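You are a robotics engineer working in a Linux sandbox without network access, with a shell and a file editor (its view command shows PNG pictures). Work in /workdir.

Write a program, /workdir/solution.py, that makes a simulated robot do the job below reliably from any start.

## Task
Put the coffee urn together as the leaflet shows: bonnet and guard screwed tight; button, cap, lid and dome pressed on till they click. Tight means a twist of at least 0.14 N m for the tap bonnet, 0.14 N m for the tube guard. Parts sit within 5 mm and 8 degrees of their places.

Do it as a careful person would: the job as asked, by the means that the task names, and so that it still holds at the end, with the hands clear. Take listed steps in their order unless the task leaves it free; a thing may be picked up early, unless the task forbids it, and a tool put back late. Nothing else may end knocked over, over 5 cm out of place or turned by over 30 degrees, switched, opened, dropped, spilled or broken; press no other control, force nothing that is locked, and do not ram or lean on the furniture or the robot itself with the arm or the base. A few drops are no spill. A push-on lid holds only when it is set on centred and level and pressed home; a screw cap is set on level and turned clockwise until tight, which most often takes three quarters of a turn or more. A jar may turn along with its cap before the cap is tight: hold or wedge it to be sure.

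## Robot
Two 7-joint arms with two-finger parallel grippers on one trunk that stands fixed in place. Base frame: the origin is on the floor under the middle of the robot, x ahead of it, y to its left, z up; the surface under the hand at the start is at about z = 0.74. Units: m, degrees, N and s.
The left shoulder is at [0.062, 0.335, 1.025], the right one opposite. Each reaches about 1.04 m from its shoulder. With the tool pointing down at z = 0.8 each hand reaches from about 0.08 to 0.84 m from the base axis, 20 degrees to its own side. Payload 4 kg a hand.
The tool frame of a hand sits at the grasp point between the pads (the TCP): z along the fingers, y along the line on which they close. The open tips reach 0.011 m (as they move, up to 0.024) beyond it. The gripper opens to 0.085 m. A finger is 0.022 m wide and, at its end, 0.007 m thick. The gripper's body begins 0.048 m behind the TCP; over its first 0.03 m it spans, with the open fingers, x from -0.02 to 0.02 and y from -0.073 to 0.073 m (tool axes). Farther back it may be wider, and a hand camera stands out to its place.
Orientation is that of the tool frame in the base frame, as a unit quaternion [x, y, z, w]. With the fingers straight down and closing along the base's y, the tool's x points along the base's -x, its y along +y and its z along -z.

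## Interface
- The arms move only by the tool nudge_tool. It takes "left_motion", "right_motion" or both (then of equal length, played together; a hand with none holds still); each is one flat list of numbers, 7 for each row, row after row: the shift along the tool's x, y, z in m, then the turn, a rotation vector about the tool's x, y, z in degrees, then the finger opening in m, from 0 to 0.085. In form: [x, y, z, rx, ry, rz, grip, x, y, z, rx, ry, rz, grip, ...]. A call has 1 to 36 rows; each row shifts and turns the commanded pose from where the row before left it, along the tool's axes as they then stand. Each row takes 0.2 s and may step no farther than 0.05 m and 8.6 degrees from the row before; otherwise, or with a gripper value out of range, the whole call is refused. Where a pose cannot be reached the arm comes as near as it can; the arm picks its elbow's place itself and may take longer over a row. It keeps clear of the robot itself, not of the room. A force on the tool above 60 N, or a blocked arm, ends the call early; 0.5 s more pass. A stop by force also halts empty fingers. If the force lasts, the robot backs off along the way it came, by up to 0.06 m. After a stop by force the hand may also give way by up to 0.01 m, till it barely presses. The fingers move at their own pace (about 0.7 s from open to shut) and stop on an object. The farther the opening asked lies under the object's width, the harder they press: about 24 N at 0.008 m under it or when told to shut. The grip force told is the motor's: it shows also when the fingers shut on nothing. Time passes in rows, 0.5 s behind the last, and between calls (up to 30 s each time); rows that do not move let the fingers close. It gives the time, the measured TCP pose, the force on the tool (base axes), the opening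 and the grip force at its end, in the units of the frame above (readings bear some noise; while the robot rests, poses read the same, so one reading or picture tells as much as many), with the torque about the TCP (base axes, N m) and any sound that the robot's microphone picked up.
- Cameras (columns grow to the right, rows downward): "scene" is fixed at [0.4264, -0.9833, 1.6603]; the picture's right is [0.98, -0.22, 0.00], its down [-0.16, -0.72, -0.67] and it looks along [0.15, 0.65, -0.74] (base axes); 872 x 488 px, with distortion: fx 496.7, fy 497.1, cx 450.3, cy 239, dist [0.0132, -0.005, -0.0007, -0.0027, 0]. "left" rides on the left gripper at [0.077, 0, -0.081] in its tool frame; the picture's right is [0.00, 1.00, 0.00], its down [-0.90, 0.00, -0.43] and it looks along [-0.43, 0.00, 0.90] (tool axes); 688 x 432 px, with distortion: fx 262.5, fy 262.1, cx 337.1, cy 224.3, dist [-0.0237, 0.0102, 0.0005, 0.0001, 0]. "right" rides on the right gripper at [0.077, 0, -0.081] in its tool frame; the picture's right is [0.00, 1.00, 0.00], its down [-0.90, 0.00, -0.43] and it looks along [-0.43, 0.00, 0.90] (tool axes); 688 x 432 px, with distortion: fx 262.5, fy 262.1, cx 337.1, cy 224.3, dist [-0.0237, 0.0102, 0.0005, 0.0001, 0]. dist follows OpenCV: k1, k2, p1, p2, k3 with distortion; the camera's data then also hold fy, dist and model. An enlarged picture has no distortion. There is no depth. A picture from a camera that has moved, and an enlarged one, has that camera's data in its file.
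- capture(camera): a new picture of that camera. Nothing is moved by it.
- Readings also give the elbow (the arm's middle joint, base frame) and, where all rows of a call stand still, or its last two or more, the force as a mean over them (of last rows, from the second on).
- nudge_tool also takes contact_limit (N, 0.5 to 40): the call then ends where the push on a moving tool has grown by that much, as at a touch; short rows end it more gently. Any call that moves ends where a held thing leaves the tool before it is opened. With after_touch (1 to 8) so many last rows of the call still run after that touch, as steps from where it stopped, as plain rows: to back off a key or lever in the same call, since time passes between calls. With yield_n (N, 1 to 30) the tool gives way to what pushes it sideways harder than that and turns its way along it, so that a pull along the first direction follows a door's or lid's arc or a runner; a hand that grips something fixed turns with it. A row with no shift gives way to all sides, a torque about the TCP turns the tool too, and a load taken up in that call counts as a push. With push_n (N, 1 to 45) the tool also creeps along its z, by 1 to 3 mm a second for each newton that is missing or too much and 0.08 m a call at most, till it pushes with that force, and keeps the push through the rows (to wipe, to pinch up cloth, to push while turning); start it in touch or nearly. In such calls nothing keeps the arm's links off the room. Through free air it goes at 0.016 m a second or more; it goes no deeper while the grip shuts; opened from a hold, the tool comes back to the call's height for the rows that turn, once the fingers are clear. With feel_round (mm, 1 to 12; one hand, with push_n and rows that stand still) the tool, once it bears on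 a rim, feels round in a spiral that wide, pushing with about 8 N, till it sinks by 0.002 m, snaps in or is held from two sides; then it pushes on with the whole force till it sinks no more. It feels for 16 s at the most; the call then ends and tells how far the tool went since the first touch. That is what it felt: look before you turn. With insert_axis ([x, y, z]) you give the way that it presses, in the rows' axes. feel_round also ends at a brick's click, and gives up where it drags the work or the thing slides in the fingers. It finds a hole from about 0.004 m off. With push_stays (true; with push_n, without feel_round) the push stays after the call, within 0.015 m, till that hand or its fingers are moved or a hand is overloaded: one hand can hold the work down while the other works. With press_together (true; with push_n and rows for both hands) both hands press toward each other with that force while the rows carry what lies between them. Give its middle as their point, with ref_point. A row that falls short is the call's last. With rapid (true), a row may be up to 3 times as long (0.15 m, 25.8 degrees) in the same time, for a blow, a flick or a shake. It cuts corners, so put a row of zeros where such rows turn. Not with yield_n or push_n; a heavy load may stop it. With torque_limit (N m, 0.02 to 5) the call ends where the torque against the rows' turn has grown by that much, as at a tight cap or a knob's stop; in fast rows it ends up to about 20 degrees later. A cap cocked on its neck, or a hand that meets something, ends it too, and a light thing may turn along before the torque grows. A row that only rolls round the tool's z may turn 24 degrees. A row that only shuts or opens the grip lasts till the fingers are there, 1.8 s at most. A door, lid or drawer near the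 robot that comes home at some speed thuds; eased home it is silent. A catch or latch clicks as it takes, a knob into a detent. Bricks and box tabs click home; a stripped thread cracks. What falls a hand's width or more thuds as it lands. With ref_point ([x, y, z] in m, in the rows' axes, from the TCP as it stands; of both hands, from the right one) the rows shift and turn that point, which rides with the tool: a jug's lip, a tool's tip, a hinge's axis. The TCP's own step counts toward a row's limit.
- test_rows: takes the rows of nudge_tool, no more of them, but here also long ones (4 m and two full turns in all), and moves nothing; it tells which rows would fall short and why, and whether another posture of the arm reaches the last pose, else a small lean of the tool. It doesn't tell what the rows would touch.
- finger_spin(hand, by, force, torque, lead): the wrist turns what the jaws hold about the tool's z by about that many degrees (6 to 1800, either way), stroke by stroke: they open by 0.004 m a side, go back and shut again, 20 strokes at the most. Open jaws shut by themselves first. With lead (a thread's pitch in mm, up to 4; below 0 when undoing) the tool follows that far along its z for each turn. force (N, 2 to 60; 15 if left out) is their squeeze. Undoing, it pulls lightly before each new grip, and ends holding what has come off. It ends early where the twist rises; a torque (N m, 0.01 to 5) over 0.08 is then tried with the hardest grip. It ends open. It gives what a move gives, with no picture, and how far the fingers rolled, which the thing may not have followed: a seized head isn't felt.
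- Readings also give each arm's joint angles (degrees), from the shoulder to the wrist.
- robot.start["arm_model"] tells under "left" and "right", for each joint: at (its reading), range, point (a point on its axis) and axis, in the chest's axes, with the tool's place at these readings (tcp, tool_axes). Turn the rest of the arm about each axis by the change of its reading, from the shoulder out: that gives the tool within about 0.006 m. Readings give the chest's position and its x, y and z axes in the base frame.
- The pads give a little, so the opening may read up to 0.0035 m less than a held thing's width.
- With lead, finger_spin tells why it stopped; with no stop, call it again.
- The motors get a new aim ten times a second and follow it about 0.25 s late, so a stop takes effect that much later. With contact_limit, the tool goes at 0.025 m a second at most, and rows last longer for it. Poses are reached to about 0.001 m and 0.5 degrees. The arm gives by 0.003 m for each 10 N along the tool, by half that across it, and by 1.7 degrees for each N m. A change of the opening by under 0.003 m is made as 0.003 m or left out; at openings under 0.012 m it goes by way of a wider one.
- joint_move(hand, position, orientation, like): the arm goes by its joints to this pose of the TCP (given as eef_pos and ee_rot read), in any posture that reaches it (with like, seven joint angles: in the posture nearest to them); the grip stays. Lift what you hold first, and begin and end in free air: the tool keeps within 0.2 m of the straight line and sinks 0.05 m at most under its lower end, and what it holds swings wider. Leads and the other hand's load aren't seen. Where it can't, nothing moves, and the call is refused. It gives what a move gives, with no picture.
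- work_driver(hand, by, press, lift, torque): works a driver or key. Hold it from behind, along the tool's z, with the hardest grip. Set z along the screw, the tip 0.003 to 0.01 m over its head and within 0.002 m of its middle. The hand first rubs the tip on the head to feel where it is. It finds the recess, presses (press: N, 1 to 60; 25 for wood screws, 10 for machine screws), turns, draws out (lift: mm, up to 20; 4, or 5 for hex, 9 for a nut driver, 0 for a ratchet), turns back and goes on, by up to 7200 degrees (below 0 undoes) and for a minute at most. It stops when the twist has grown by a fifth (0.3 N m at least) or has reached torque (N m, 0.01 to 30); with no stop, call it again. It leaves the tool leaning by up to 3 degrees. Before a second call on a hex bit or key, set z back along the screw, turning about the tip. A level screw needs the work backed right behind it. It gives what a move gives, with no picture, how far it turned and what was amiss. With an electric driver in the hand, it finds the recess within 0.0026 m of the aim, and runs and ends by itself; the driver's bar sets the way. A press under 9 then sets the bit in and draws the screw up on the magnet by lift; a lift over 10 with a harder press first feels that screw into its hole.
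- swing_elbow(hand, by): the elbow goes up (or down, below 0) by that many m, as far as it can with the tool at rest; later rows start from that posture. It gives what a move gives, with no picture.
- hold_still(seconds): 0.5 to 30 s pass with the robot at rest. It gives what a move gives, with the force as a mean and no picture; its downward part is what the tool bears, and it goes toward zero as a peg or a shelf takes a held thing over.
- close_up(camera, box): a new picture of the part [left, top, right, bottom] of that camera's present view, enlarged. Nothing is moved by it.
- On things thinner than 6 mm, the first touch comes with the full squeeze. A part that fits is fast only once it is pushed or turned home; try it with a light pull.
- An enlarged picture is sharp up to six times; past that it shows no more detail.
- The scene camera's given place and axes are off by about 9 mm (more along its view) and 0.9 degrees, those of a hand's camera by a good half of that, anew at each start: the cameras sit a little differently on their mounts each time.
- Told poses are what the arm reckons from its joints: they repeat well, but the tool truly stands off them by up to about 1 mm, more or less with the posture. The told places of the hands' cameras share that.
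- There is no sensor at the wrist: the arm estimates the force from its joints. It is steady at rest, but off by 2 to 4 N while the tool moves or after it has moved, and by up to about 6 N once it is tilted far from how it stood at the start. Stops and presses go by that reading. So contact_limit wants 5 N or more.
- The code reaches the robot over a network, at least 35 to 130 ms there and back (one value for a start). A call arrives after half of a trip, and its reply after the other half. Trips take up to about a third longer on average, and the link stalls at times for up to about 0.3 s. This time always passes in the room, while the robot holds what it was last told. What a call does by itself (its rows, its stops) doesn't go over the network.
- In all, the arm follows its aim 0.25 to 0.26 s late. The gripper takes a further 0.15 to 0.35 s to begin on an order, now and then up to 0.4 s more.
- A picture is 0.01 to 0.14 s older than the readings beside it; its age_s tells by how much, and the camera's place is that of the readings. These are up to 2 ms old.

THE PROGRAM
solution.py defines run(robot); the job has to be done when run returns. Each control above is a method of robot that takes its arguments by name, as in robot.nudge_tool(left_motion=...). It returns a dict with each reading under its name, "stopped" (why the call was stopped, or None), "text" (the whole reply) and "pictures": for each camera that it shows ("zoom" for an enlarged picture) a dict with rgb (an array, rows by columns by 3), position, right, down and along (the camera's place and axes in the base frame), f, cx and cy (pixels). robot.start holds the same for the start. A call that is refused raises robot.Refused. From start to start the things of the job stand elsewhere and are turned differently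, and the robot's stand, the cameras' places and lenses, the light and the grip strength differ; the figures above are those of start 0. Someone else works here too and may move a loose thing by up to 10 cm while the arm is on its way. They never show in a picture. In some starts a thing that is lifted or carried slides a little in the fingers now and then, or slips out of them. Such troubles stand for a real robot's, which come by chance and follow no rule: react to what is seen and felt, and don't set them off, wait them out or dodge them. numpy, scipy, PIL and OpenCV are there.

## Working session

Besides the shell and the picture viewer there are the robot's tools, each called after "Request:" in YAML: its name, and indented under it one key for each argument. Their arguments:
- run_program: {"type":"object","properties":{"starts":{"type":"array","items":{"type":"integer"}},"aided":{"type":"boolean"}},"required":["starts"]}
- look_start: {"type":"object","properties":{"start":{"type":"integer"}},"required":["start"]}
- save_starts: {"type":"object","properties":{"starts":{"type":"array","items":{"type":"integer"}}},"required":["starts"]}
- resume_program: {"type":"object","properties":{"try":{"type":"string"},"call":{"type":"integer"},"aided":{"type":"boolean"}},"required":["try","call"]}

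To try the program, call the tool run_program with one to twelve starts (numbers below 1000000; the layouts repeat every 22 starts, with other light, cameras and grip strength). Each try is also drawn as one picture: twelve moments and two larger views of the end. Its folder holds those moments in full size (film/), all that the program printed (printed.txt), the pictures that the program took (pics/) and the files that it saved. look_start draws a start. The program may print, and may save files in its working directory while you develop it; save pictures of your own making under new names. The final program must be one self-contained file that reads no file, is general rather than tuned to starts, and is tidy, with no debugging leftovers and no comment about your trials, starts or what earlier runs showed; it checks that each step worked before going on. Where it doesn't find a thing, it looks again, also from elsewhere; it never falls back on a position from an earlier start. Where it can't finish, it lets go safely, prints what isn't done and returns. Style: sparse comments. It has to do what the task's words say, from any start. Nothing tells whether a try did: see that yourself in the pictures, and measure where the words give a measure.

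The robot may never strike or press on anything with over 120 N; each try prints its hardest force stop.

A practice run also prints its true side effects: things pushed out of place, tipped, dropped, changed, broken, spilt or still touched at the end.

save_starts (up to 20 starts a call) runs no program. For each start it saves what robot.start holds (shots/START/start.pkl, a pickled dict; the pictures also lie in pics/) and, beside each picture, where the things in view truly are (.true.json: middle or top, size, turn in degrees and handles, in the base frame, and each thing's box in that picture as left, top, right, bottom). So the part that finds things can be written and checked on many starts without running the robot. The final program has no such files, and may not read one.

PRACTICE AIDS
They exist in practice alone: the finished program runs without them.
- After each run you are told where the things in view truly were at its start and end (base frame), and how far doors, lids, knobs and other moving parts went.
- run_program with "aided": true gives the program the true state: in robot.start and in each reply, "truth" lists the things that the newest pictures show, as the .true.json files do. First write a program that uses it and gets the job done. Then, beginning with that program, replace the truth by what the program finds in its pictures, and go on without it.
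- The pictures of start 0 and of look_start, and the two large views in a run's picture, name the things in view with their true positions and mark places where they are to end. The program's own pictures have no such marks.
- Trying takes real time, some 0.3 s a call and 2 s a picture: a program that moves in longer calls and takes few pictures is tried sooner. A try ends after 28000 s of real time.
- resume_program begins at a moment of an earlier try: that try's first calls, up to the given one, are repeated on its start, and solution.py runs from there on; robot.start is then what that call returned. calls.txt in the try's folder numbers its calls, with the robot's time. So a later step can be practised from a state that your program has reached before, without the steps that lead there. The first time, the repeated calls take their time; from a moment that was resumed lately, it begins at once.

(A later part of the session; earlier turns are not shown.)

Request:
run_program:
  starts: [25,27,28,29,30,33,34,36]
  aided: true

```text
start 25: the program ran to its end; ended at 859 s after 556 calls; force stops 0; side effects: none; picture: runs/024_start25/film.png
truly, at the start (base frame, m): urn body middle [0.532, -0.239, 0.842], turned -85.0 degrees; tap plunger middle [0.659, -0.461, 0.765], turned 127.0 degrees; sight tube middle [0.539, -0.494, 0.787], turned -60.0 degrees; pump stem middle [0.679, -0.396, 0.804], turned 102.0 degrees; spacer sleeve middle [0.477, -0.499, 0.75], turned 100.0 degrees; coffee basket middle [0.656, -0.034, 0.76], turned 91.0 degrees; spreader plate middle [0.77, 0.191, 0.749], turned 168.0 degrees; tap bonnet middle [0.403, -0.579, 0.747], turned 156.0 degrees; tap button middle [0.545, -0.574, 0.749], turned -117.0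 degrees; tube guard middle [0.402, -0.441, 0.752], turned -111.0 degrees; guard cap middle [0.465, -0.612, 0.747], turned 54.0 degrees; urn lid middle [0.452, 0.139, 0.76], turned -125.0 degrees; lid dome middle [0.431, -0.051, 0.754], turned -57.0 degrees; tube holder middle [0.539, -0.494, 0.751], turned -60.0 degrees
truly, at the end (base frame, m): urn body middle [0.531, -0.241, 0.842], turned -86.0 degrees; sight tube middle [0.472, -0.246, 0.878], turned -28.0 degrees; spacer sleeve middle [0.584, -0.237, 0.871], turned 129.0 degrees; coffee basket middle [0.584, -0.237, 0.901], turned 79.0 degrees; spreader plate middle [0.584, -0.237, 0.93], turned 168.0 degrees; tap bonnet middle [0.412, -0.25, 0.843], turned -125.0 degrees; tap button middle [0.412, -0.25, 0.867], turned -77.0 degrees; tube guard middle [0.472, -0.245, 0.88], turned 117.0 degrees; guard cap middle [0.472, -0.245, 0.924], turned 101.0 degrees; urn lid middle [0.584, -0.237, 0.958], turned 178.0 degrees; lid dome middle [0.584, -0.237, 0.983], turned -84.0 degrees; tube holder middle [0.539, -0.494, 0.751], turned -60.0 degrees
Trying again: the basket slipped out of the fingers.
The urn is together.
calls 556, robot time 859, cpu 45, mem 390 MB

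start 27: the program ran to its end; ended at 838 s after 543 calls; force stops 0; side effects: none; picture: runs/024_start27/film.png
truly, at the start (base frame, m): urn body middle [0.62, -0.09, 0.842], turned 94.0 degrees; tap plunger middle [0.542, -0.329, 0.765], turned 26.0 degrees; sight tube middle [0.542, -0.409, 0.787], turned -93.0 degrees; pump stem middle [0.406, -0.103, 0.804], turned -109.0 degrees; spacer sleeve middle [0.684, -0.4, 0.75], turned 133.0 degrees; coffee basket middle [0.63, 0.135, 0.76], turned -122.0 degrees; spreader plate middle [0.666, 0.332, 0.749], turned 14.0 degrees; tap bonnet middle [0.475, -0.258, 0.747], turned 10.0 degrees; tap button middle [0.681, -0.477, 0.749], turned 141.0 degrees; tube guard middle [0.646, -0.344, 0.752], turned -95.0 degrees; guard cap middle [0.416, -0.196, 0.747], turned -68.0 degrees; urn lid middle [0.414, 0.317, 0.76], turned 141.0 degrees; lid dome middle [0.435, 0.057, 0.754], turned -10.0 degrees; tube holder middle [0.542, -0.409, 0.751], turned -93.0 degrees
truly, at the end (base frame, m): urn body middle [0.622, -0.087, 0.842], turned 93.0 degrees; tap plunger middle [0.741, -0.081, 0.843], turned -15.0 degrees; sight tube middle [0.681, -0.084, 0.878], turned -137.0 degrees; pump stem middle [0.569, -0.089, 0.872], turned -133.0 degrees; spacer sleeve middle [0.569, -0.088, 0.871], turned 172.0 degrees; coffee basket middle [0.568, -0.088, 0.901], turned 172.0 degrees; spreader plate middle [0.568, -0.089, 0.93], turned -70.0 degrees; tap bonnet middle [0.741, -0.081, 0.843], turned 124.0 degrees; tap button middle [0.741, -0.081, 0.867], turned -156.0 degrees; tube guard middle [0.681, -0.084, 0.88], turned -173.0 degrees; guard cap middle [0.681, -0.084, 0.924], turned -172.0 degrees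; urn lid middle [0.569, -0.089, 0.958], turned -150.0 degrees; lid dome middle [0.569, -0.089, 0.983], turned -30.0 degrees; tube holder middle [0.542, -0.409, 0.751], turned -93.0 degrees
The urn is together.
calls 543, robot time 838, cpu 47, mem 378 MB

start 28: the program ran to its end; ended at 801 s after 517 calls; force stops 0; side effects: none; picture: runs/024_start28/film.png
truly, at the start (base frame, m): urn body middle [0.62, -0.262, 0.842], turned -96.0 degrees; tap plunger middle [0.493, -0.434, 0.765], turned -37.0 degrees; sight tube middle [0.683, -0.552, 0.787], turned -106.0 degrees; pump stem middle [0.441, -0.387, 0.804], turned 98.0 degrees; spacer sleeve middle [0.412, -0.288, 0.75], turned 168.0 degrees; coffee basket middle [0.612, -0.031, 0.76], turned -78.0 degrees; spreader plate middle [0.635, 0.173, 0.749], turned -52.0 degrees; tap bonnet middle [0.644, -0.624, 0.747], turned -172.0 degrees; tap button middle [0.728, -0.481, 0.749], turned -160.0 degrees; tube guard middle [0.49, -0.677, 0.752], turned 124.0 degrees; guard cap middle [0.567, -0.527, 0.747], turned -72.0 degrees; urn lid middle [0.455, 0.187, 0.76], turned 86.0 degrees; lid dome middle [0.377, -0.069, 0.754], turned -177.0 degrees
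truly, at the end (base frame, m): urn body middle [0.614, -0.263, 0.842], turned -96.0 degrees; tap plunger middle [0.496, -0.25, 0.843], turned 16.0 degrees; sight tube middle [0.556, -0.256, 0.878], turned -93.0 degrees; pump stem middle [0.667, -0.269, 0.872], turned 37.0 degrees; spacer sleeve middle [0.667, -0.269, 0.871], turned -174.0 degrees; coffee basket middle [0.667, -0.27, 0.901], turned -105.0 degrees; spreader plate middle [0.667, -0.269, 0.93], turned -105.0 degrees; tap bonnet middle [0.496, -0.25, 0.843], turned -117.0 degrees; tap button middle [0.496, -0.25, 0.867], turned -92.0 degrees; tube guard middle [0.556, -0.256, 0.88], turned 115.0 degrees; guard cap middle [0.556, -0.256, 0.924], turned -43.0 degrees; urn lid middle [0.667, -0.269, 0.958], turned 39.0 degrees; lid dome middle [0.667, -0.269, 0.983], turned -106.0 degrees
Trying again: the bonnet is not where it was.
The urn is together.
calls 517, robot time 801, cpu 45, mem 381 MB

start 29: the program ran to its end; ended at 791 s after 483 calls; force stops 0; side effects: none; picture: runs/024_start29/film.png
truly, at the start (base frame, m): urn body middle [0.691, -0.149, 0.842], turned -93.0 degrees; tap plunger middle [0.578, -0.415, 0.765], turned 136.0 degrees; sight tube middle [0.605, -0.497, 0.787], turned -55.0 degrees; pump stem middle [0.504, -0.196, 0.804], turned -146.0 degrees; spacer sleeve middle [0.687, -0.341, 0.75], turned 5.0 degrees; coffee basket middle [0.748, 0.088, 0.76], turned -114.0 degrees; spreader plate middle [0.742, 0.275, 0.749], turned 47.0 degrees; tap bonnet middle [0.493, -0.377, 0.747], turned -151.0 degrees; tap button middle [0.444, -0.216, 0.749], turned 87.0 degrees; tube guard middle [0.451, -0.503, 0.752], turned 20.0 degrees; guard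 cap middle [0.696, -0.437, 0.747], turned -154.0 degrees; urn lid middle [0.495, 0.234, 0.76], turned -85.0 degrees; lid dome middle [0.623, 0.013, 0.754], turned 101.0 degrees; tube holder middle [0.605, -0.497, 0.751], turned -55.0 degrees
truly, at the end (base frame, m): urn body middle [0.687, -0.15, 0.842], turned -95.0 degrees; pump stem middle [0.424, -0.244, 0.75], turned 78.0 degrees; spacer sleeve middle [0.687, -0.341, 0.75], turned 5.0 degrees; coffee basket middle [0.748, 0.088, 0.76], turned -114.0 degrees; spreader plate middle [0.742, 0.275, 0.749], turned 47.0 degrees; tap bonnet middle [0.568, -0.139, 0.843], turned -97.0 degrees; tap button middle [0.569, -0.139, 0.867], turned 121.0 degrees; tube guard middle [0.628, -0.144, 0.88], turned 120.0 degrees; guard cap middle [0.628, -0.144, 0.924], turned -126.0 degrees; urn lid middle [0.495, 0.234, 0.76], turned -85.0 degrees; lid dome middle [0.623, 0.013, 0.754], turned 101.0 degrees; tube holder middle [0.605, -0.497, 0.751], turned -55.0 degrees
Trying again: no hand can bring the guard to the urn.
Trying again: no hand can bring the guard to the urn.
Trying again: the stem slipped out of the fingers.
Trying again: the fingers missed the stem.
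Trying again: the fingers missed the stem.
Trying again: the fingers missed the stem.
Trying again: the fingers missed the stem.
Trying again: the fingers missed the stem.
Trying again: the fingers missed the stem.
Trying again: the fingers missed the stem.
Trying again: the fingers missed the stem.
Trying again: the fingers missed the stem.
Trying again: the fingers missed the stem.
Trying again: the fingers missed the stem.
Stopping: the stem could not be fitted.
Not done: stem, sleeve, basket, spreader, lid, dome.
calls 483, robot time 790, cpu 85, mem 387 MB

start 30: the program ran to its end; ended at 829 s after 516 calls; force stops 0; side effects: none; picture: runs/024_start30/film.png
truly, at the start (base frame, m): urn body middle [0.623, -0.081, 0.842], turned -98.0 degrees; tap plunger middle [0.494, 0.108, 0.765], turned 49.0 degrees; sight tube middle [0.607, -0.352, 0.787], turned -92.0 degrees; pump stem middle [0.782, -0.393, 0.804], turned 174.0 degrees; spacer sleeve middle [0.588, -0.449, 0.75], turned -82.0 degrees; coffee basket middle [0.715, 0.138, 0.76], turned 104.0 degrees; spreader plate middle [0.801, 0.346, 0.749], turned -133.0 degrees; tap bonnet middle [0.547, -0.303, 0.747], turned -88.0 degrees; tap button middle [0.695, -0.49, 0.749], turned 148.0 degrees; tube guard middle [0.712, -0.313, 0.752], turned 27.0 degrees; guard cap middle [0.435, -0.12, 0.747], turned -23.0 degrees; urn lid middle [0.474, 0.322, 0.76], turned 130.0 degrees; lid dome middle [0.426, 0.064, 0.754], turned -39.0 degrees; tube holder middle [0.607, -0.352, 0.751], turned -92.0 degrees
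truly, at the end (base frame, m): urn body middle [0.619, -0.081, 0.842], turned -101.0 degrees; tap plunger middle [0.503, -0.059, 0.843], turned 30.0 degrees; sight tube middle [0.562, -0.07, 0.878], turned -119.0 degrees; pump stem middle [0.672, -0.091, 0.872], turned -160.0 degrees; coffee basket middle [0.671, -0.091, 0.901], turned 41.0 degrees; spreader plate middle [0.671, -0.092, 0.93], turned 166.0 degrees; tap bonnet middle [0.503, -0.059, 0.843], turned -70.0 degrees; tap button middle [0.503, -0.059, 0.867], turned -162.0 degrees; tube guard middle [0.562, -0.07, 0.88], turned 117.0 degrees; guard cap middle [0.562, -0.07, 0.924], turned 5.0 degrees; urn lid middle [0.672, -0.091, 0.958], turned 171.0 degrees; lid dome middle [0.672, -0.091, 0.983], turned -140.0 degrees; tube holder middle [0.607, -0.352, 0.751], turned -92.0 degrees
The urn is together.
calls 516, robot time 829, cpu 46, mem 385 MB

start 33: the program ran to its end; ended at 917 s after 567 calls; force stops 0; side effects: none; picture: runs/024_start33/film.png
truly, at the start (base frame, m): urn body middle [0.63, -0.2, 0.842], turned -90.0 degrees; tap plunger middle [0.453, -0.048, 0.765], turned -1.0 degrees; sight tube middle [0.673, -0.476, 0.787], turned -104.0 degrees; pump stem middle [0.516, -0.402, 0.804], turned -66.0 degrees; spacer sleeve middle [0.411, -0.519, 0.75], turned -166.0 degrees; coffee basket middle [0.78, -0.01, 0.76], turned -106.0 degrees; spreader plate middle [0.754, 0.174, 0.749], turned -143.0 degrees; tap bonnet middle [0.6, -0.523, 0.747], turned 112.0 degrees; tap button middle [0.524, -0.559, 0.749], turned -53.0 degrees; tube guard middle [0.597, -0.368, 0.752], turned 112.0 degrees; guard cap middle [0.538, -0.671, 0.747], turned 144.0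 degrees; urn lid middle [0.555, 0.185, 0.76], turned -79.0 degrees; lid dome middle [0.452, -0.332, 0.754], turned 56.0 degrees
truly, at the end (base frame, m): urn body middle [0.627, -0.202, 0.842], turned -90.0 degrees; tap plunger middle [0.509, -0.202, 0.843], turned -14.0 degrees; sight tube middle [0.568, -0.202, 0.878], turned -91.0 degrees; pump stem middle [0.681, -0.202, 0.872], turned -104.0 degrees; coffee basket middle [0.681, -0.202, 0.901], turned -117.0 degrees; spreader plate middle [0.681, -0.202, 0.93], turned 67.0 degrees; tap bonnet middle [0.509, -0.202, 0.843], turned 165.0 degrees; tap button middle [0.509, -0.202, 0.867], turned -14.0 degrees; tube guard middle [0.569, -0.202, 0.88], turned -46.0 degrees; guard cap middle [0.569, -0.202, 0.924], turned -166.0 degrees; urn lid middle [0.681, -0.203, 0.958], turned -113.0 degrees; lid dome middle [0.681, -0.203, 0.983], turned -37.0 degrees; tube holder middle [0.673, -0.476, 0.751], turned -104.0 degrees
Trying again: the guard slipped out of the fingers.
The urn is together.
calls 567, robot time 917, cpu 55, mem 391 MB

start 34: the program ran to its end; ended at 817 s after 537 calls; force stops 0; side effects: none; picture: runs/024_start34/film.png
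truly, at the start (base frame, m): urn body middle [0.657, -0.13, 0.842], turned -86.0 degrees; tap plunger middle [0.532, -0.468, 0.765], turned -112.0 degrees; sight tube middle [0.689, -0.427, 0.787], turned -94.0 degrees; pump stem middle [0.709, -0.311, 0.804], turned 4.0 degrees; spacer sleeve middle [0.437, -0.364, 0.75], turned -106.0 degrees; coffee basket middle [0.717, 0.135, 0.76], turned -22.0 degrees; spreader plate middle [0.824, 0.312, 0.749], turned -120.0 degrees; tap bonnet middle [0.528, 0.038, 0.747], turned 177.0 degrees; tap button middle [0.463, -0.538, 0.749], turned 6.0 degrees; tube guard middle [0.536, -0.34, 0.752], turned 134.0 degrees; guard cap middle [0.598, -0.49, 0.747], turned -19.0 degrees; urn lid middle [0.519, 0.294, 0.76], turned -143.0 degrees; lid dome middle [0.461, -0.112, 0.754], turned -127.0 degrees
truly, at the end (base frame, m): urn body middle [0.655, -0.13, 0.842], turned -88.0 degrees; tap plunger middle [0.537, -0.135, 0.843], turned -61.0 degrees; sight tube middle [0.597, -0.133, 0.878], turned -80.0 degrees; pump stem middle [0.709, -0.128, 0.872], turned -6.0 degrees; spacer sleeve middle [0.708, -0.128, 0.871], turned 165.0 degrees; coffee basket middle [0.709, -0.128, 0.901], turned -41.0 degrees; spreader plate middle [0.708, -0.127, 0.93], turned -104.0 degrees; tap bonnet middle [0.537, -0.135, 0.843], turned 180.0 degrees; tap button middle [0.537, -0.135, 0.867], turned 56.0 degrees; tube guard middle [0.597, -0.133, 0.88], turned 124.0 degrees; guard cap middle [0.597, -0.133, 0.924], turned 18.0 degrees; urn lid middle [0.708, -0.128, 0.958], turned 155.0 degrees; lid dome middle [0.708, -0.128, 0.983], turned -64.0 degrees
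The urn is together.
calls 537, robot time 817, cpu 45, mem 392 MB

start 36: the program ran to its end; ended at 1256 s after 743 calls; force stops 0; side effects: none; picture: runs/024_start36/film.png
truly, at the start (base frame, m): urn body middle [0.589, -0.233, 0.842], turned 178.0 degrees; tap plunger middle [0.602, -0.416, 0.765], turned -31.0 degrees; sight tube middle [0.51, -0.411, 0.787], turned -78.0 degrees; pump stem middle [0.37, -0.376, 0.804], turned -133.0 degrees; spacer sleeve middle [0.618, -0.53, 0.75], turned -44.0 degrees; coffee basket middle [0.795, -0.042, 0.76], turned 98.0 degrees; spreader plate middle [0.831, 0.195, 0.749], turned -57.0 degrees; tap bonnet middle [0.677, -0.408, 0.747], turned -74.0 degrees; tap button middle [0.383, -0.232, 0.749], turned -16.0 degrees; tube guard middle [0.596, -0.604, 0.752], turned 91.0 degrees; guard cap middle [0.507, -0.551, 0.747], turned -113.0 degrees; urn lid middle [0.492, 0.179, 0.76], turned -105.0 degrees; lid dome middle [0.482, 0.015, 0.754], turned 110.0 degrees; tube holder middle [0.51, -0.411, 0.751], turned -78.0 degrees; leaflet middle [0.861, -0.509, 0.873], turned -90.0 degrees
truly, at the end (base frame, m): urn body middle [0.585, -0.231, 0.842], turned 178.0 degrees; sight tube middle [0.588, -0.172, 0.878], turned 84.0 degrees; pump stem middle [0.351, -0.286, 0.752], turned -173.0 degrees; spacer sleeve middle [0.618, -0.53, 0.75], turned -44.0 degrees; coffee basket middle [0.795, -0.042, 0.76], turned 98.0 degrees; spreader plate middle [0.831, 0.195, 0.749], turned -57.0 degrees; tap bonnet middle [0.59, -0.112, 0.843], turned -20.0 degrees; tap button middle [0.59, -0.112, 0.867], turned -26.0 degrees; tube guard middle [0.596, -0.604, 0.752], turned 91.0 degrees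; guard cap middle [0.507, -0.551, 0.747], turned -113.0 degrees; urn lid middle [0.492, 0.179, 0.76], turned -105.0 degrees; lid dome middle [0.482, 0.015, 0.754], turned 110.0 degrees; tube holder middle [0.51, -0.411, 0.751], turned -78.0 degrees
Trying again: the plunger is not where it was.
Trying again: the plunger is not where it was.
Trying again: the plunger is not where it was.
Trying again: no hand can bring the plunger to the urn.
Trying again: no hand can bring the plunger to the urn.
Trying again: no hand can bring the plunger to the urn.
Trying again: no hand can bring the plunger to the urn.
Trying again: no hand can bring the plunger to the urn.
Trying again: the plunger is not where it was.
Trying again: the bonnet is not where it was.
Trying again: the urn is not where it was.
Trying again: the guard is not where it was.
Trying again: the guard is not where it was.
Trying again: the guard is not where it was.
Trying again: the guard is not where it was.
Trying again: no hand can bring the guard to the urn.
Trying again: the guard is not where it was.
Trying again: the guard is not where it was.
Trying again: no hand can bring the guard to the urn.
Trying again: no hand can bring the guard to the urn.
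Trying again: the guard is not where it was.
Trying again: the guard is not where it was.
Trying again: no hand can bring the guard to the urn.
Stopping: the guard could not be fitted.
Not done: guard, cap, stem, sleeve, basket, spreader, lid, dome.
calls 743, robot time 1256, cpu 244, mem 399 MB
```

```bash
cd /workdir; wc -l src/*.py; ls runs | tail -12; cat src/a_geometry.py src/b_parts.py
```

```text
  266 src/a_geometry.py
   88 src/b_parts.py
  403 src/c_vision.py
  167 src/d_arm.py
  263 src/e_plan.py
  426 src/f_job.py
 1613 total
023_start22
023_start23
023_start24
023_start26
024_start25
024_start27
024_start28
024_start29
024_start30
024_start33
024_start34
024_start36
"""Puts the coffee urn together in the leaflet's order, guided by the two hand cameras.

A hand pose is [x, y, z, yaw, tilt]: yaw is the bearing of the hand's camera side, and a
positive tilt leans the fingers toward that side. Profiles and heights over the table are in mm.
"""
import re
from contextlib import suppress
from functools import cached_property, lru_cache
from itertools import product

import cv2
import numpy as np
from scipy.sparse.csgraph import dijkstra
from scipy.spatial.transform import Rotation

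MM = 0.001
TABLE = 0.74
UP = np.array([0.0, 0.0, 1.0])
GAP = 3 * MM
FINGERTIP = 0.0235
UPPER_ARM, FOREARM, WRIST = 0.4208, 0.3143, 0.3095


class Setback(Exception):
    """A step went wrong in a way that a fresh attempt may mend."""


# ---------------------------------------------------------------- geometry

def norm(v):
    return np.sqrt((v * v).sum(-1))


def unit(v):
    return v / np.maximum(norm(v), 1e-12)[..., None]


def wrap(degrees):
    return (degrees + 180) % 360 - 180


def heading(degrees):
    a = np.radians(degrees)
    return np.stack([np.cos(a), np.sin(a), 0 * a], -1)


def bearing(v):
    return np.degrees(np.arctan2(v[..., 1], v[..., 0]))


def turn(vector):
    return cv2.Rodrigues(np.asarray(vector, float))[0]


def leaning(yaw, lean):
    """The unit vector that leans from the vertical toward a bearing."""
    return heading(yaw) * np.sin(np.radians(lean)) + UP * np.cos(np.radians(lean))


def axes_along(axis):
    return turn(heading(bearing(axis) + 90) * np.arccos(np.clip(axis[2], -1, 1)))


def frames(poses):
    """The tool's axes, as columns, for hand poses."""
    ahead, tilt = heading(poses[..., 3]), np.radians(poses[..., 4:])
    x, z = ahead * np.cos(tilt) + UP * np.sin(tilt), ahead * np.sin(tilt) - UP * np.cos(tilt)
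    return np.stack([x, np.cross(z, x), z], -1)


def shifted(pose, by):
    return pose + np.r_[by, 0, 0]


def between(a, b, step, angle):
    """Evenly spaced poses after a, up to b."""
    count = int(max(norm(b[:3] - a[:3]) / step, norm(b[3:] - a[3:]) / angle)) + 1
    return a + (b - a) * (np.arange(count)[:, None] + 1) / count


def grid(*ranges):
    return np.stack(np.meshgrid(*ranges, indexing='ij'), -1).reshape(-1, len(ranges))


class Shape:
    """A solid of revolution; its (radius, height) profile runs with the material on its left."""
    CELL, PAD = 0.0005, 0.04

    def __init__(self, profile, colour='steel'):
        self.profile, self.colour = np.array(profile, float) * MM, colour
        self.radius, self.height = self.profile.max(0)
        self.sides = np.diff(self.profile, axis=0)
        self.normals = unit(self.sides)[:, ::-1] * [1, -1]
        size = np.int32(np.array([self.height + 2 * self.PAD, self.radius + self.PAD]) / self.CELL)
        outside = np.ones(size, np.uint8)
        cv2.fillPoly(outside, [np.int32(np.round((self.profile + [0, self.PAD]) / self.CELL))], 0)
        self.field = cv2.distanceTransform(outside, cv2.DIST_L2, 5) * self.CELL

    def distance(self, points):
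        rows = np.clip((points[..., 2] + self.PAD) / self.CELL + 0.5, 0, self.field.shape[0] - 1)
        columns = np.minimum(norm(points[..., :2]) / self.CELL + 0.5, self.field.shape[1] - 1)
        return self.field[rows.astype(int), columns.astype(int)]

    def surface(self, count):
        """Points spread evenly over the outer faces, with their normals."""
        share = (np.arange(12) + 0.5) / 12
        spots = (self.profile[:-1, None] + self.sides[:, None] * share[:, None]).reshape(-1, 2)
        outer = (self.normals[:, 0] > -0.5) | (self.profile[1:, 0] > 0.03)
        area = np.cumsum(spots[:, 0] * np.repeat(norm(self.sides) * outer, 12))
        chosen = np.searchsorted(area, (np.arange(count) + 0.5) / count * area[-1])
        out, normals = heading(np.arange(count) * 137.508), self.normals[chosen // 12]
        return out * spots[chosen, :1] + UP * spots[chosen, 1:], out * normals[:, :1] + UP * normals[:, 1:]

    def halo(self, gap):
        """Points just outside the convex hull, with their normals."""
        normals = np.array([leaning(a + 11 * (b % 2), b) for a, b in grid(range(0, 360, 22), range(15, 180, 25))])
        reach = np.c_[norm(normals[:, :2]), normals[:, 2]] @ self.profile.T
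        corner = self.profile[(reach + np.random.default_rng(0).uniform(0, 3 * MM, reach.shape)).argmax(1)]
        return heading(bearing(normals)) * corner[:, :1] + UP * corner[:, 1:] + normals * gap, normals

    def hides(self, points, eye):
        """Whether the solid lies between each point and the eye."""
        ray = unit(eye - points)
        rise = np.where(np.abs(ray[:, 2:]) < 1e-3, 1e-3, ray[:, 2:])
        (r, z), (dr, dz) = self.profile[:-1].T, self.sides.T
        t, dt = (z - points[:, 2:]) / rise, dz / rise
        x, y = points[:, :1] + t * ray[:, :1], points[:, 1:2] + t * ray[:, 1:2]
        dx, dy = dt * ray[:, :1], dt * ray[:, 1:2]
        a, b, c = dx * dx + dy * dy - dr * dr + 1e-18, x * dx + y * dy - r * dr, x * x + y * y - r * r
        square = b * b - a * c
        hit = False
        for sign in (-1, 1):
            u = (sign * np.sqrt(np.maximum(square, 0)) - b) / a
            hit = hit | ((square > 0) & (u >= 0) & (u <= 1) & (t + u * dt > 0))
        return hit.any(1)

    def outline(self, eye, step):
        """Points and tangents of the creases and silhouettes that the eye sees."""
        found = []
        for (r, z), below, above in zip(self.profile[1:-1], self.normals, self.normals[1:]):
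            out = heading(np.linspace(0, 360, int(np.clip(2 * np.pi * r / step, 12, 160)), endpoint=False))
            points = out * r + UP * z
            first, second = (((eye - points) * (out * n[0] + UP * n[1])).sum(1) > 0 for n in (below, above))
            keep = first != second if below @ above > 0.8 else first | second
            n = unit(below + above)
            found.append(np.c_[points, -out[:, 1], out[:, 0], out[:, 2], out * n[0] + UP * n[1]][keep])
        for (r, z), side, n in zip(self.profile, self.sides, self.normals):
            graze = (r * n[0] - (eye[2] - z) * n[1]) / (norm(eye[:2]) * n[0] + 1e-12)
            count = int(norm(np.cross([side[0], 0, side[1]], unit(np.array([norm(eye[:2]), 0, eye[2] - z])))) / step)
            if n[0] > 0.2 and abs(graze) < 1 and count:
                share = (np.arange(count)[:, None] + 0.5) / count
                for out in heading(bearing(eye) + np.degrees(np.arccos(graze)) * np.array([-1, 1])):
                    along = out * side[0] + UP * side[1]
                    found.append(np.c_[out * r + UP * z + share * along,
                                       np.tile(np.r_[unit(along), out * n[0] + UP * n[1]], (count, 1))])
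        found = np.vstack(found)
        found = found[~self.hides(found[:, :3] + found[:, 6:] * 1e-4, eye)]
        return found[:, :3], found[:, 3:6]

    def rest(self, lean):
        """The height of the base over the table when the axis leans by this much."""
        lean = np.radians(lean)
        return (self.profile[:, 0] * np.sin(lean) - self.profile[:, 1] * np.cos(lean)).max()


class Thing:
    def __init__(self, shape, base=None, axis=UP):
        self.shape, self.base, self.axis = shape, base, axis

    @property
    def centre(self):
        return self.base + self.axis * self.shape.height / 2

    @property
    def extent(self):
        return np.hypot(self.shape.radius, self.shape.height / 2)

    @property
    def lean(self):
        return np.degrees(np.arccos(np.clip(self.axis[2], -1, 1)))

    @property
    def lies(self):
        return 45 < self.lean < 135

    def turned(self, pivot, spin, shift=0.0):
        return Thing(self.shape, pivot + shift + turn(spin) @ (self.base - pivot), turn(spin) @ self.axis)

    def local(self, points):
        return (points - self.base) @ axes_along(self.axis)

    def distance(self, points):
        return self.shape.distance(self.local(points))

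    def hides(self, points, eye):
        return self.shape.hides(self.local(points), self.local(eye))

    def hull(self):
        return self.base + self.shape.halo(0)[0] @ axes_along(self.axis).T

    def outline(self, eye, step):
        points, tangents = self.shape.outline(self.local(eye), step)
        axes = axes_along(self.axis)
        return self.base + points @ axes.T, tangents @ axes.T

    def copy(self):
        return Thing(self.shape, self.base.copy(), self.axis.copy())


def stance(thing, yaws):
    """How far the thing's axis leans toward each bearing."""
    return np.degrees(np.arctan2(heading(yaws) @ thing.axis, thing.axis[2]))


def resting(shape, spot, yaw, lean):
    axis = leaning(yaw, lean)
    return Thing(shape, spot - axis * [1, 1, 0] * shape.height / 2 + UP * shape.rest(lean), axis)


class Leaflet:
    """A card that leans back from its foot; ahead points from the foot to behind it."""
    WIDTH, DEPTH, HEIGHT, SLOPE = 0.42, 0.195, 0.265, 0.577

    def __init__(self, foot, yaw):
        self.foot, self.axes = foot, turn(UP * np.radians(yaw))
        self.centre, self.extent = foot + self.axes @ [self.DEPTH / 2, 0, 0.05], 0.25

    def distance(self, points):
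        ahead, side, up = np.moveaxis((points - self.foot) @ self.axes, -1, 0)
        front = (up * self.SLOPE - ahead) / np.hypot(1, self.SLOPE)
        return np.maximum.reduce([front, np.abs(side) - self.WIDTH / 2, ahead - self.DEPTH, up - self.HEIGHT])

    def hull(self):
        section = [(0, 0), (self.DEPTH, 0), (self.HEIGHT * self.SLOPE, self.HEIGHT)]
        corners = np.array([(a, side * self.WIDTH / 2, up) for a, up in section for side in (-1, 1)])
        return self.foot + (corners + np.sign(corners - [0.16, 0, 0]) * 0.012) @ self.axes.T


def hand_boxes(opening):
    """The gripper as boxes (low corner, high corner) in the tool frame."""
    inner = opening / 2 / MM
    back = np.interp(opening, [0.03, 0.05, 0.085], [0, 2, 12.5])
    wide = np.interp(opening, [0.03, 0.085], [65, 73])
    finger = [(11, inner, inner + 8, 17 - back, 23.5 - back), (11, inner, inner + 13, -15 - back, 17 - back),
              (14, inner, inner + 22, -27 - back, -15 - back)]
    for near, far in ((-27, -38), (-38, -49), (-49, -62)):
        finger.append((19, inner, min(wide, np.interp(-far + 2 * back, [25, 70], [inner + 22, wide])), far, near))
    boxes = [((-x, min(s * a, s * b), low), (x, max(s * a, s * b), high))
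             for x, a, b, low, high in finger for s in (-1, 1)]
    boxes += [((-20, -30, -62), (20, 30, -48)), ((-22, -wide, -100), (22, wide, -62)),
              ((-38, -38, -140), (38, 38, -85)), ((38, -16, -115), (98, 16, -80)),
              ((-54, -18, -118), (-38, 18, -80)), ((-46, -46, -170), (80, 46, -140)),
              ((-44, -44, -360), (44, 44, -170))]
    return np.array(boxes) * MM


@lru_cache(None)
def hand_points(opening):
    points = []
    for low, high in hand_boxes(opening):
        step = np.interp(-high[2], [0.02, 0.06, 0.17], [0.008, 0.016, 0.035])
        box = grid(*(np.linspace(a, b, int((b - a) / step) + 2) for a, b in zip(low, high)))
        points.append(box[(np.isclose(box, low) | np.isclose(box, high)).any(1)])
    return np.vstack(points)


# ---------------------------------------------------------------- the urn and its parts

BODY = Shape([(0, 0), (77, 0), (71, 55), (70, 55), (70, 202), (71, 202), (71, 205), (68, 205), (68, 68), (30.1, 68),
              (30.1, 76), (23.8, 76), (20.4, 72.5), (20.4, 68), (0, 68)])
TAP = Shape([(0, 47), (6, 47), (11.5, 68), (11.5, 104), (8.5, 104), (8.5, 78), (0, 78)])
SOCKET = Shape([(0, 72), (12.5, 72), (12.5, 96), (8, 96), (8, 108), (5.5, 108), (5.5, 96), (0, 96)], 'gold')
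PIPE = Shape([(0, 0), (9, 0), (9, 92), (0, 92)])
HANDLE = Shape([(0, 150), (26, 150), (26, 176), (0, 176)], 'black')
HOLDER = Shape([(0, 0), (34, 0), (34, 22), (0, 22)], 'wood')
PARKED_HAND = Shape([(0, 0), (75, 0), (100, 90), (100, 200), (60, 200), (60, 400), (0, 400)])
MOUNTS = {'well': BODY, 'socket': SOCKET, 'tap': TAP}
SITES = {'well': 0.0, 'socket': 0.112, 'tap': 0.172}


class Part(Thing):
    """A part to be fitted at a site of the urn.

    grip: the grip's width, and the fingertips' height on the part.
    heights: where its bottom clears the work, meets its fitting, has surely entered it, and is home.
    lying: how far its axis leans when it lies on its side, if it can.
    """

    def __init__(self, name, colour, profile, grip, site, heights, finish='set', lying=90):
        super().__init__(Shape(profile, colour))
        self.name, self.site, self.finish, self.lying = name, site, finish, lying
        self.leans = [0] if lying is None else [0, lying] + [180] * (name not in ('sleeve', 'sight tube'))
        self.width, self.hold = np.array(grip) * MM
        self.clear, self.meet, self.entered, self.seat = TABLE + np.array(heights) * MM
        self.release = max(self.seat, self.entered - 0.012)
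        self.stands = bool(self.shape.radius > self.shape.height / 10)
        self.axis = leaning(0, lying if name == 'guard' else 0)
        self.fitted = self.done = self.fallen = False
        self.missed_at, self.thread = [], 0

    def lose(self, where, fallen=False):
        self.base, self.fitted = None, False
        self.missed_at.append(where)
        self.fallen |= fallen or len(self.missed_at) > 1

    @property
    def likely_leans(self):
        return self.leans if self.fallen else [round(self.lean, 1)]

    def gripping(self, thing, poses):
        """The poses, moved to where they grip this part in the thing's place."""
        along, tilt = frames(poses)[..., 2], np.radians(poses[..., 4])
        cosine = -along @ thing.axis
        crossing = self.hold + 0.014 * np.abs(cosine) + 0.011 * np.sqrt(np.maximum(1 - cosine ** 2, 0))
        crossing = np.where(cosine > -0.15, crossing, self.shape.height - crossing)
        tips = thing.base + thing.axis * crossing[..., None] + along * 0.014
        tips[..., 2] = np.maximum(tips[..., 2], TABLE + 0.003 + 0.011 * np.abs(np.sin(tilt)))
        return np.concatenate([tips - along * FINGERTIP, poses[..., 3:]], -1)


TAP_GRIP = Part('tap', 'steel', TAP.profile / MM, (23, 92), 'tap', (104, 104, 104, 0))


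def parts_list():
    return [
        Part('plunger', 'steel', [(0, 0), (6.8, 0), (8, 2), (8, 20), (3.5, 20), (3.5, 48), (2.3, 50), (0, 50)],
             (7, 30), 'tap', (104, 104, 81, 78)),
        Part('bonnet', 'black', [(4.2, 15), (4.2, 9), (11.9, 9), (11.9, 0), (16.3, 0), (16.3, 15), (4.2, 15),
                                 (4.2, 14)],
             (32.6, 4), 'tap', (128, 119, 103, 95.5), 'screw'),
        Part('button', 'red', [(0, 10), (3.9, 10), (3.9, 0), (10.4, 0), (11, 0.6), (11, 10), (12, 12), (12, 16),
                               (8, 19), (0, 19)], (24, 5), 'tap', (128, 128, 126, 118), 'press'),
        Part('sight tube', 'blue', [(0, 0), (4, 0), (5, 1.5), (5, 83.5), (4, 85), (0, 85)],
             (10, 63), 'socket', (108, 108, 99, 96)),
        Part('guard', 'steel', [(8.5, 88), (8.5, 0), (13.2, 0), (13.2, 17), (11, 17), (11, 88), (8.5, 88), (8.5, 87)],
             (22, 70), 'socket', (181, 108, 106, 96), 'screw', 91.6),
        Part('cap', 'gold', [(0, 8), (11.5, 8), (11.5, 0), (14.5, 0), (14.6, 12.3), (11, 15.3), (0, 15.3)],
             (29.2, 3), 'socket', (184, 184, 182.5, 176), 'press'),
        Part('stem', 'steel', [(0, 0), (18.3, 0), (20, 2), (20, 6.7), (4, 15.2), (4, 49), (9, 49), (9, 53), (4, 53),
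                               (4, 125.7), (2.5, 128.5), (0, 128.5)], (8, 108), 'well', (205, 76, 71, 68), lying=97.6),
        Part('sleeve', 'gold', [(4.6, 20), (4.6, 0), (8.3, 0), (8.85, 0.6), (8.85, 19.4), (8.3, 20), (4.6, 20),
                                (4.6, 19)], (18, 8), 'well', (205, 196, 172, 121)),
        Part('basket', 'steel', [(4.5, 40), (4.5, 0), (56, 0), (58, 2), (58, 40), (56.7, 40), (56.7, 3), (8, 3),
                                 (8, 40), (4.5, 40), (4.5, 39)], (16, 22), 'well', (205, 196, 149, 141), lying=None),
        Part('spreader', 'steel', [(4.5, 19), (4.5, 0), (59, 0), (59, 3), (10, 3), (10, 19), (4.5, 19), (4.5, 18)],
             (19.3, 6.5), 'well', (205, 196, 188, 181.5), lying=None),
        Part('lid', 'steel', [(0, 8), (64, 8), (64, 0), (66.5, 0), (68, 2), (68, 7), (73, 7), (73, 10.6), (50, 20),
                              (15, 26), (15, 40), (8.2, 40), (8.2, 30), (0, 30)],
             (30, 28), 'well', (205, 205, 203.5, 198), 'press', None),
        Part('dome', 'orange', [(0, 0), (6.5, 0), (7.5, 1.5), (7.5, 8), (11.7, 8), (14, 12.3), (14, 22), (11, 28),
                                (0, 28)], (28, 11), 'well', (238, 238, 235, 228.5), 'press'),
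    ]
```

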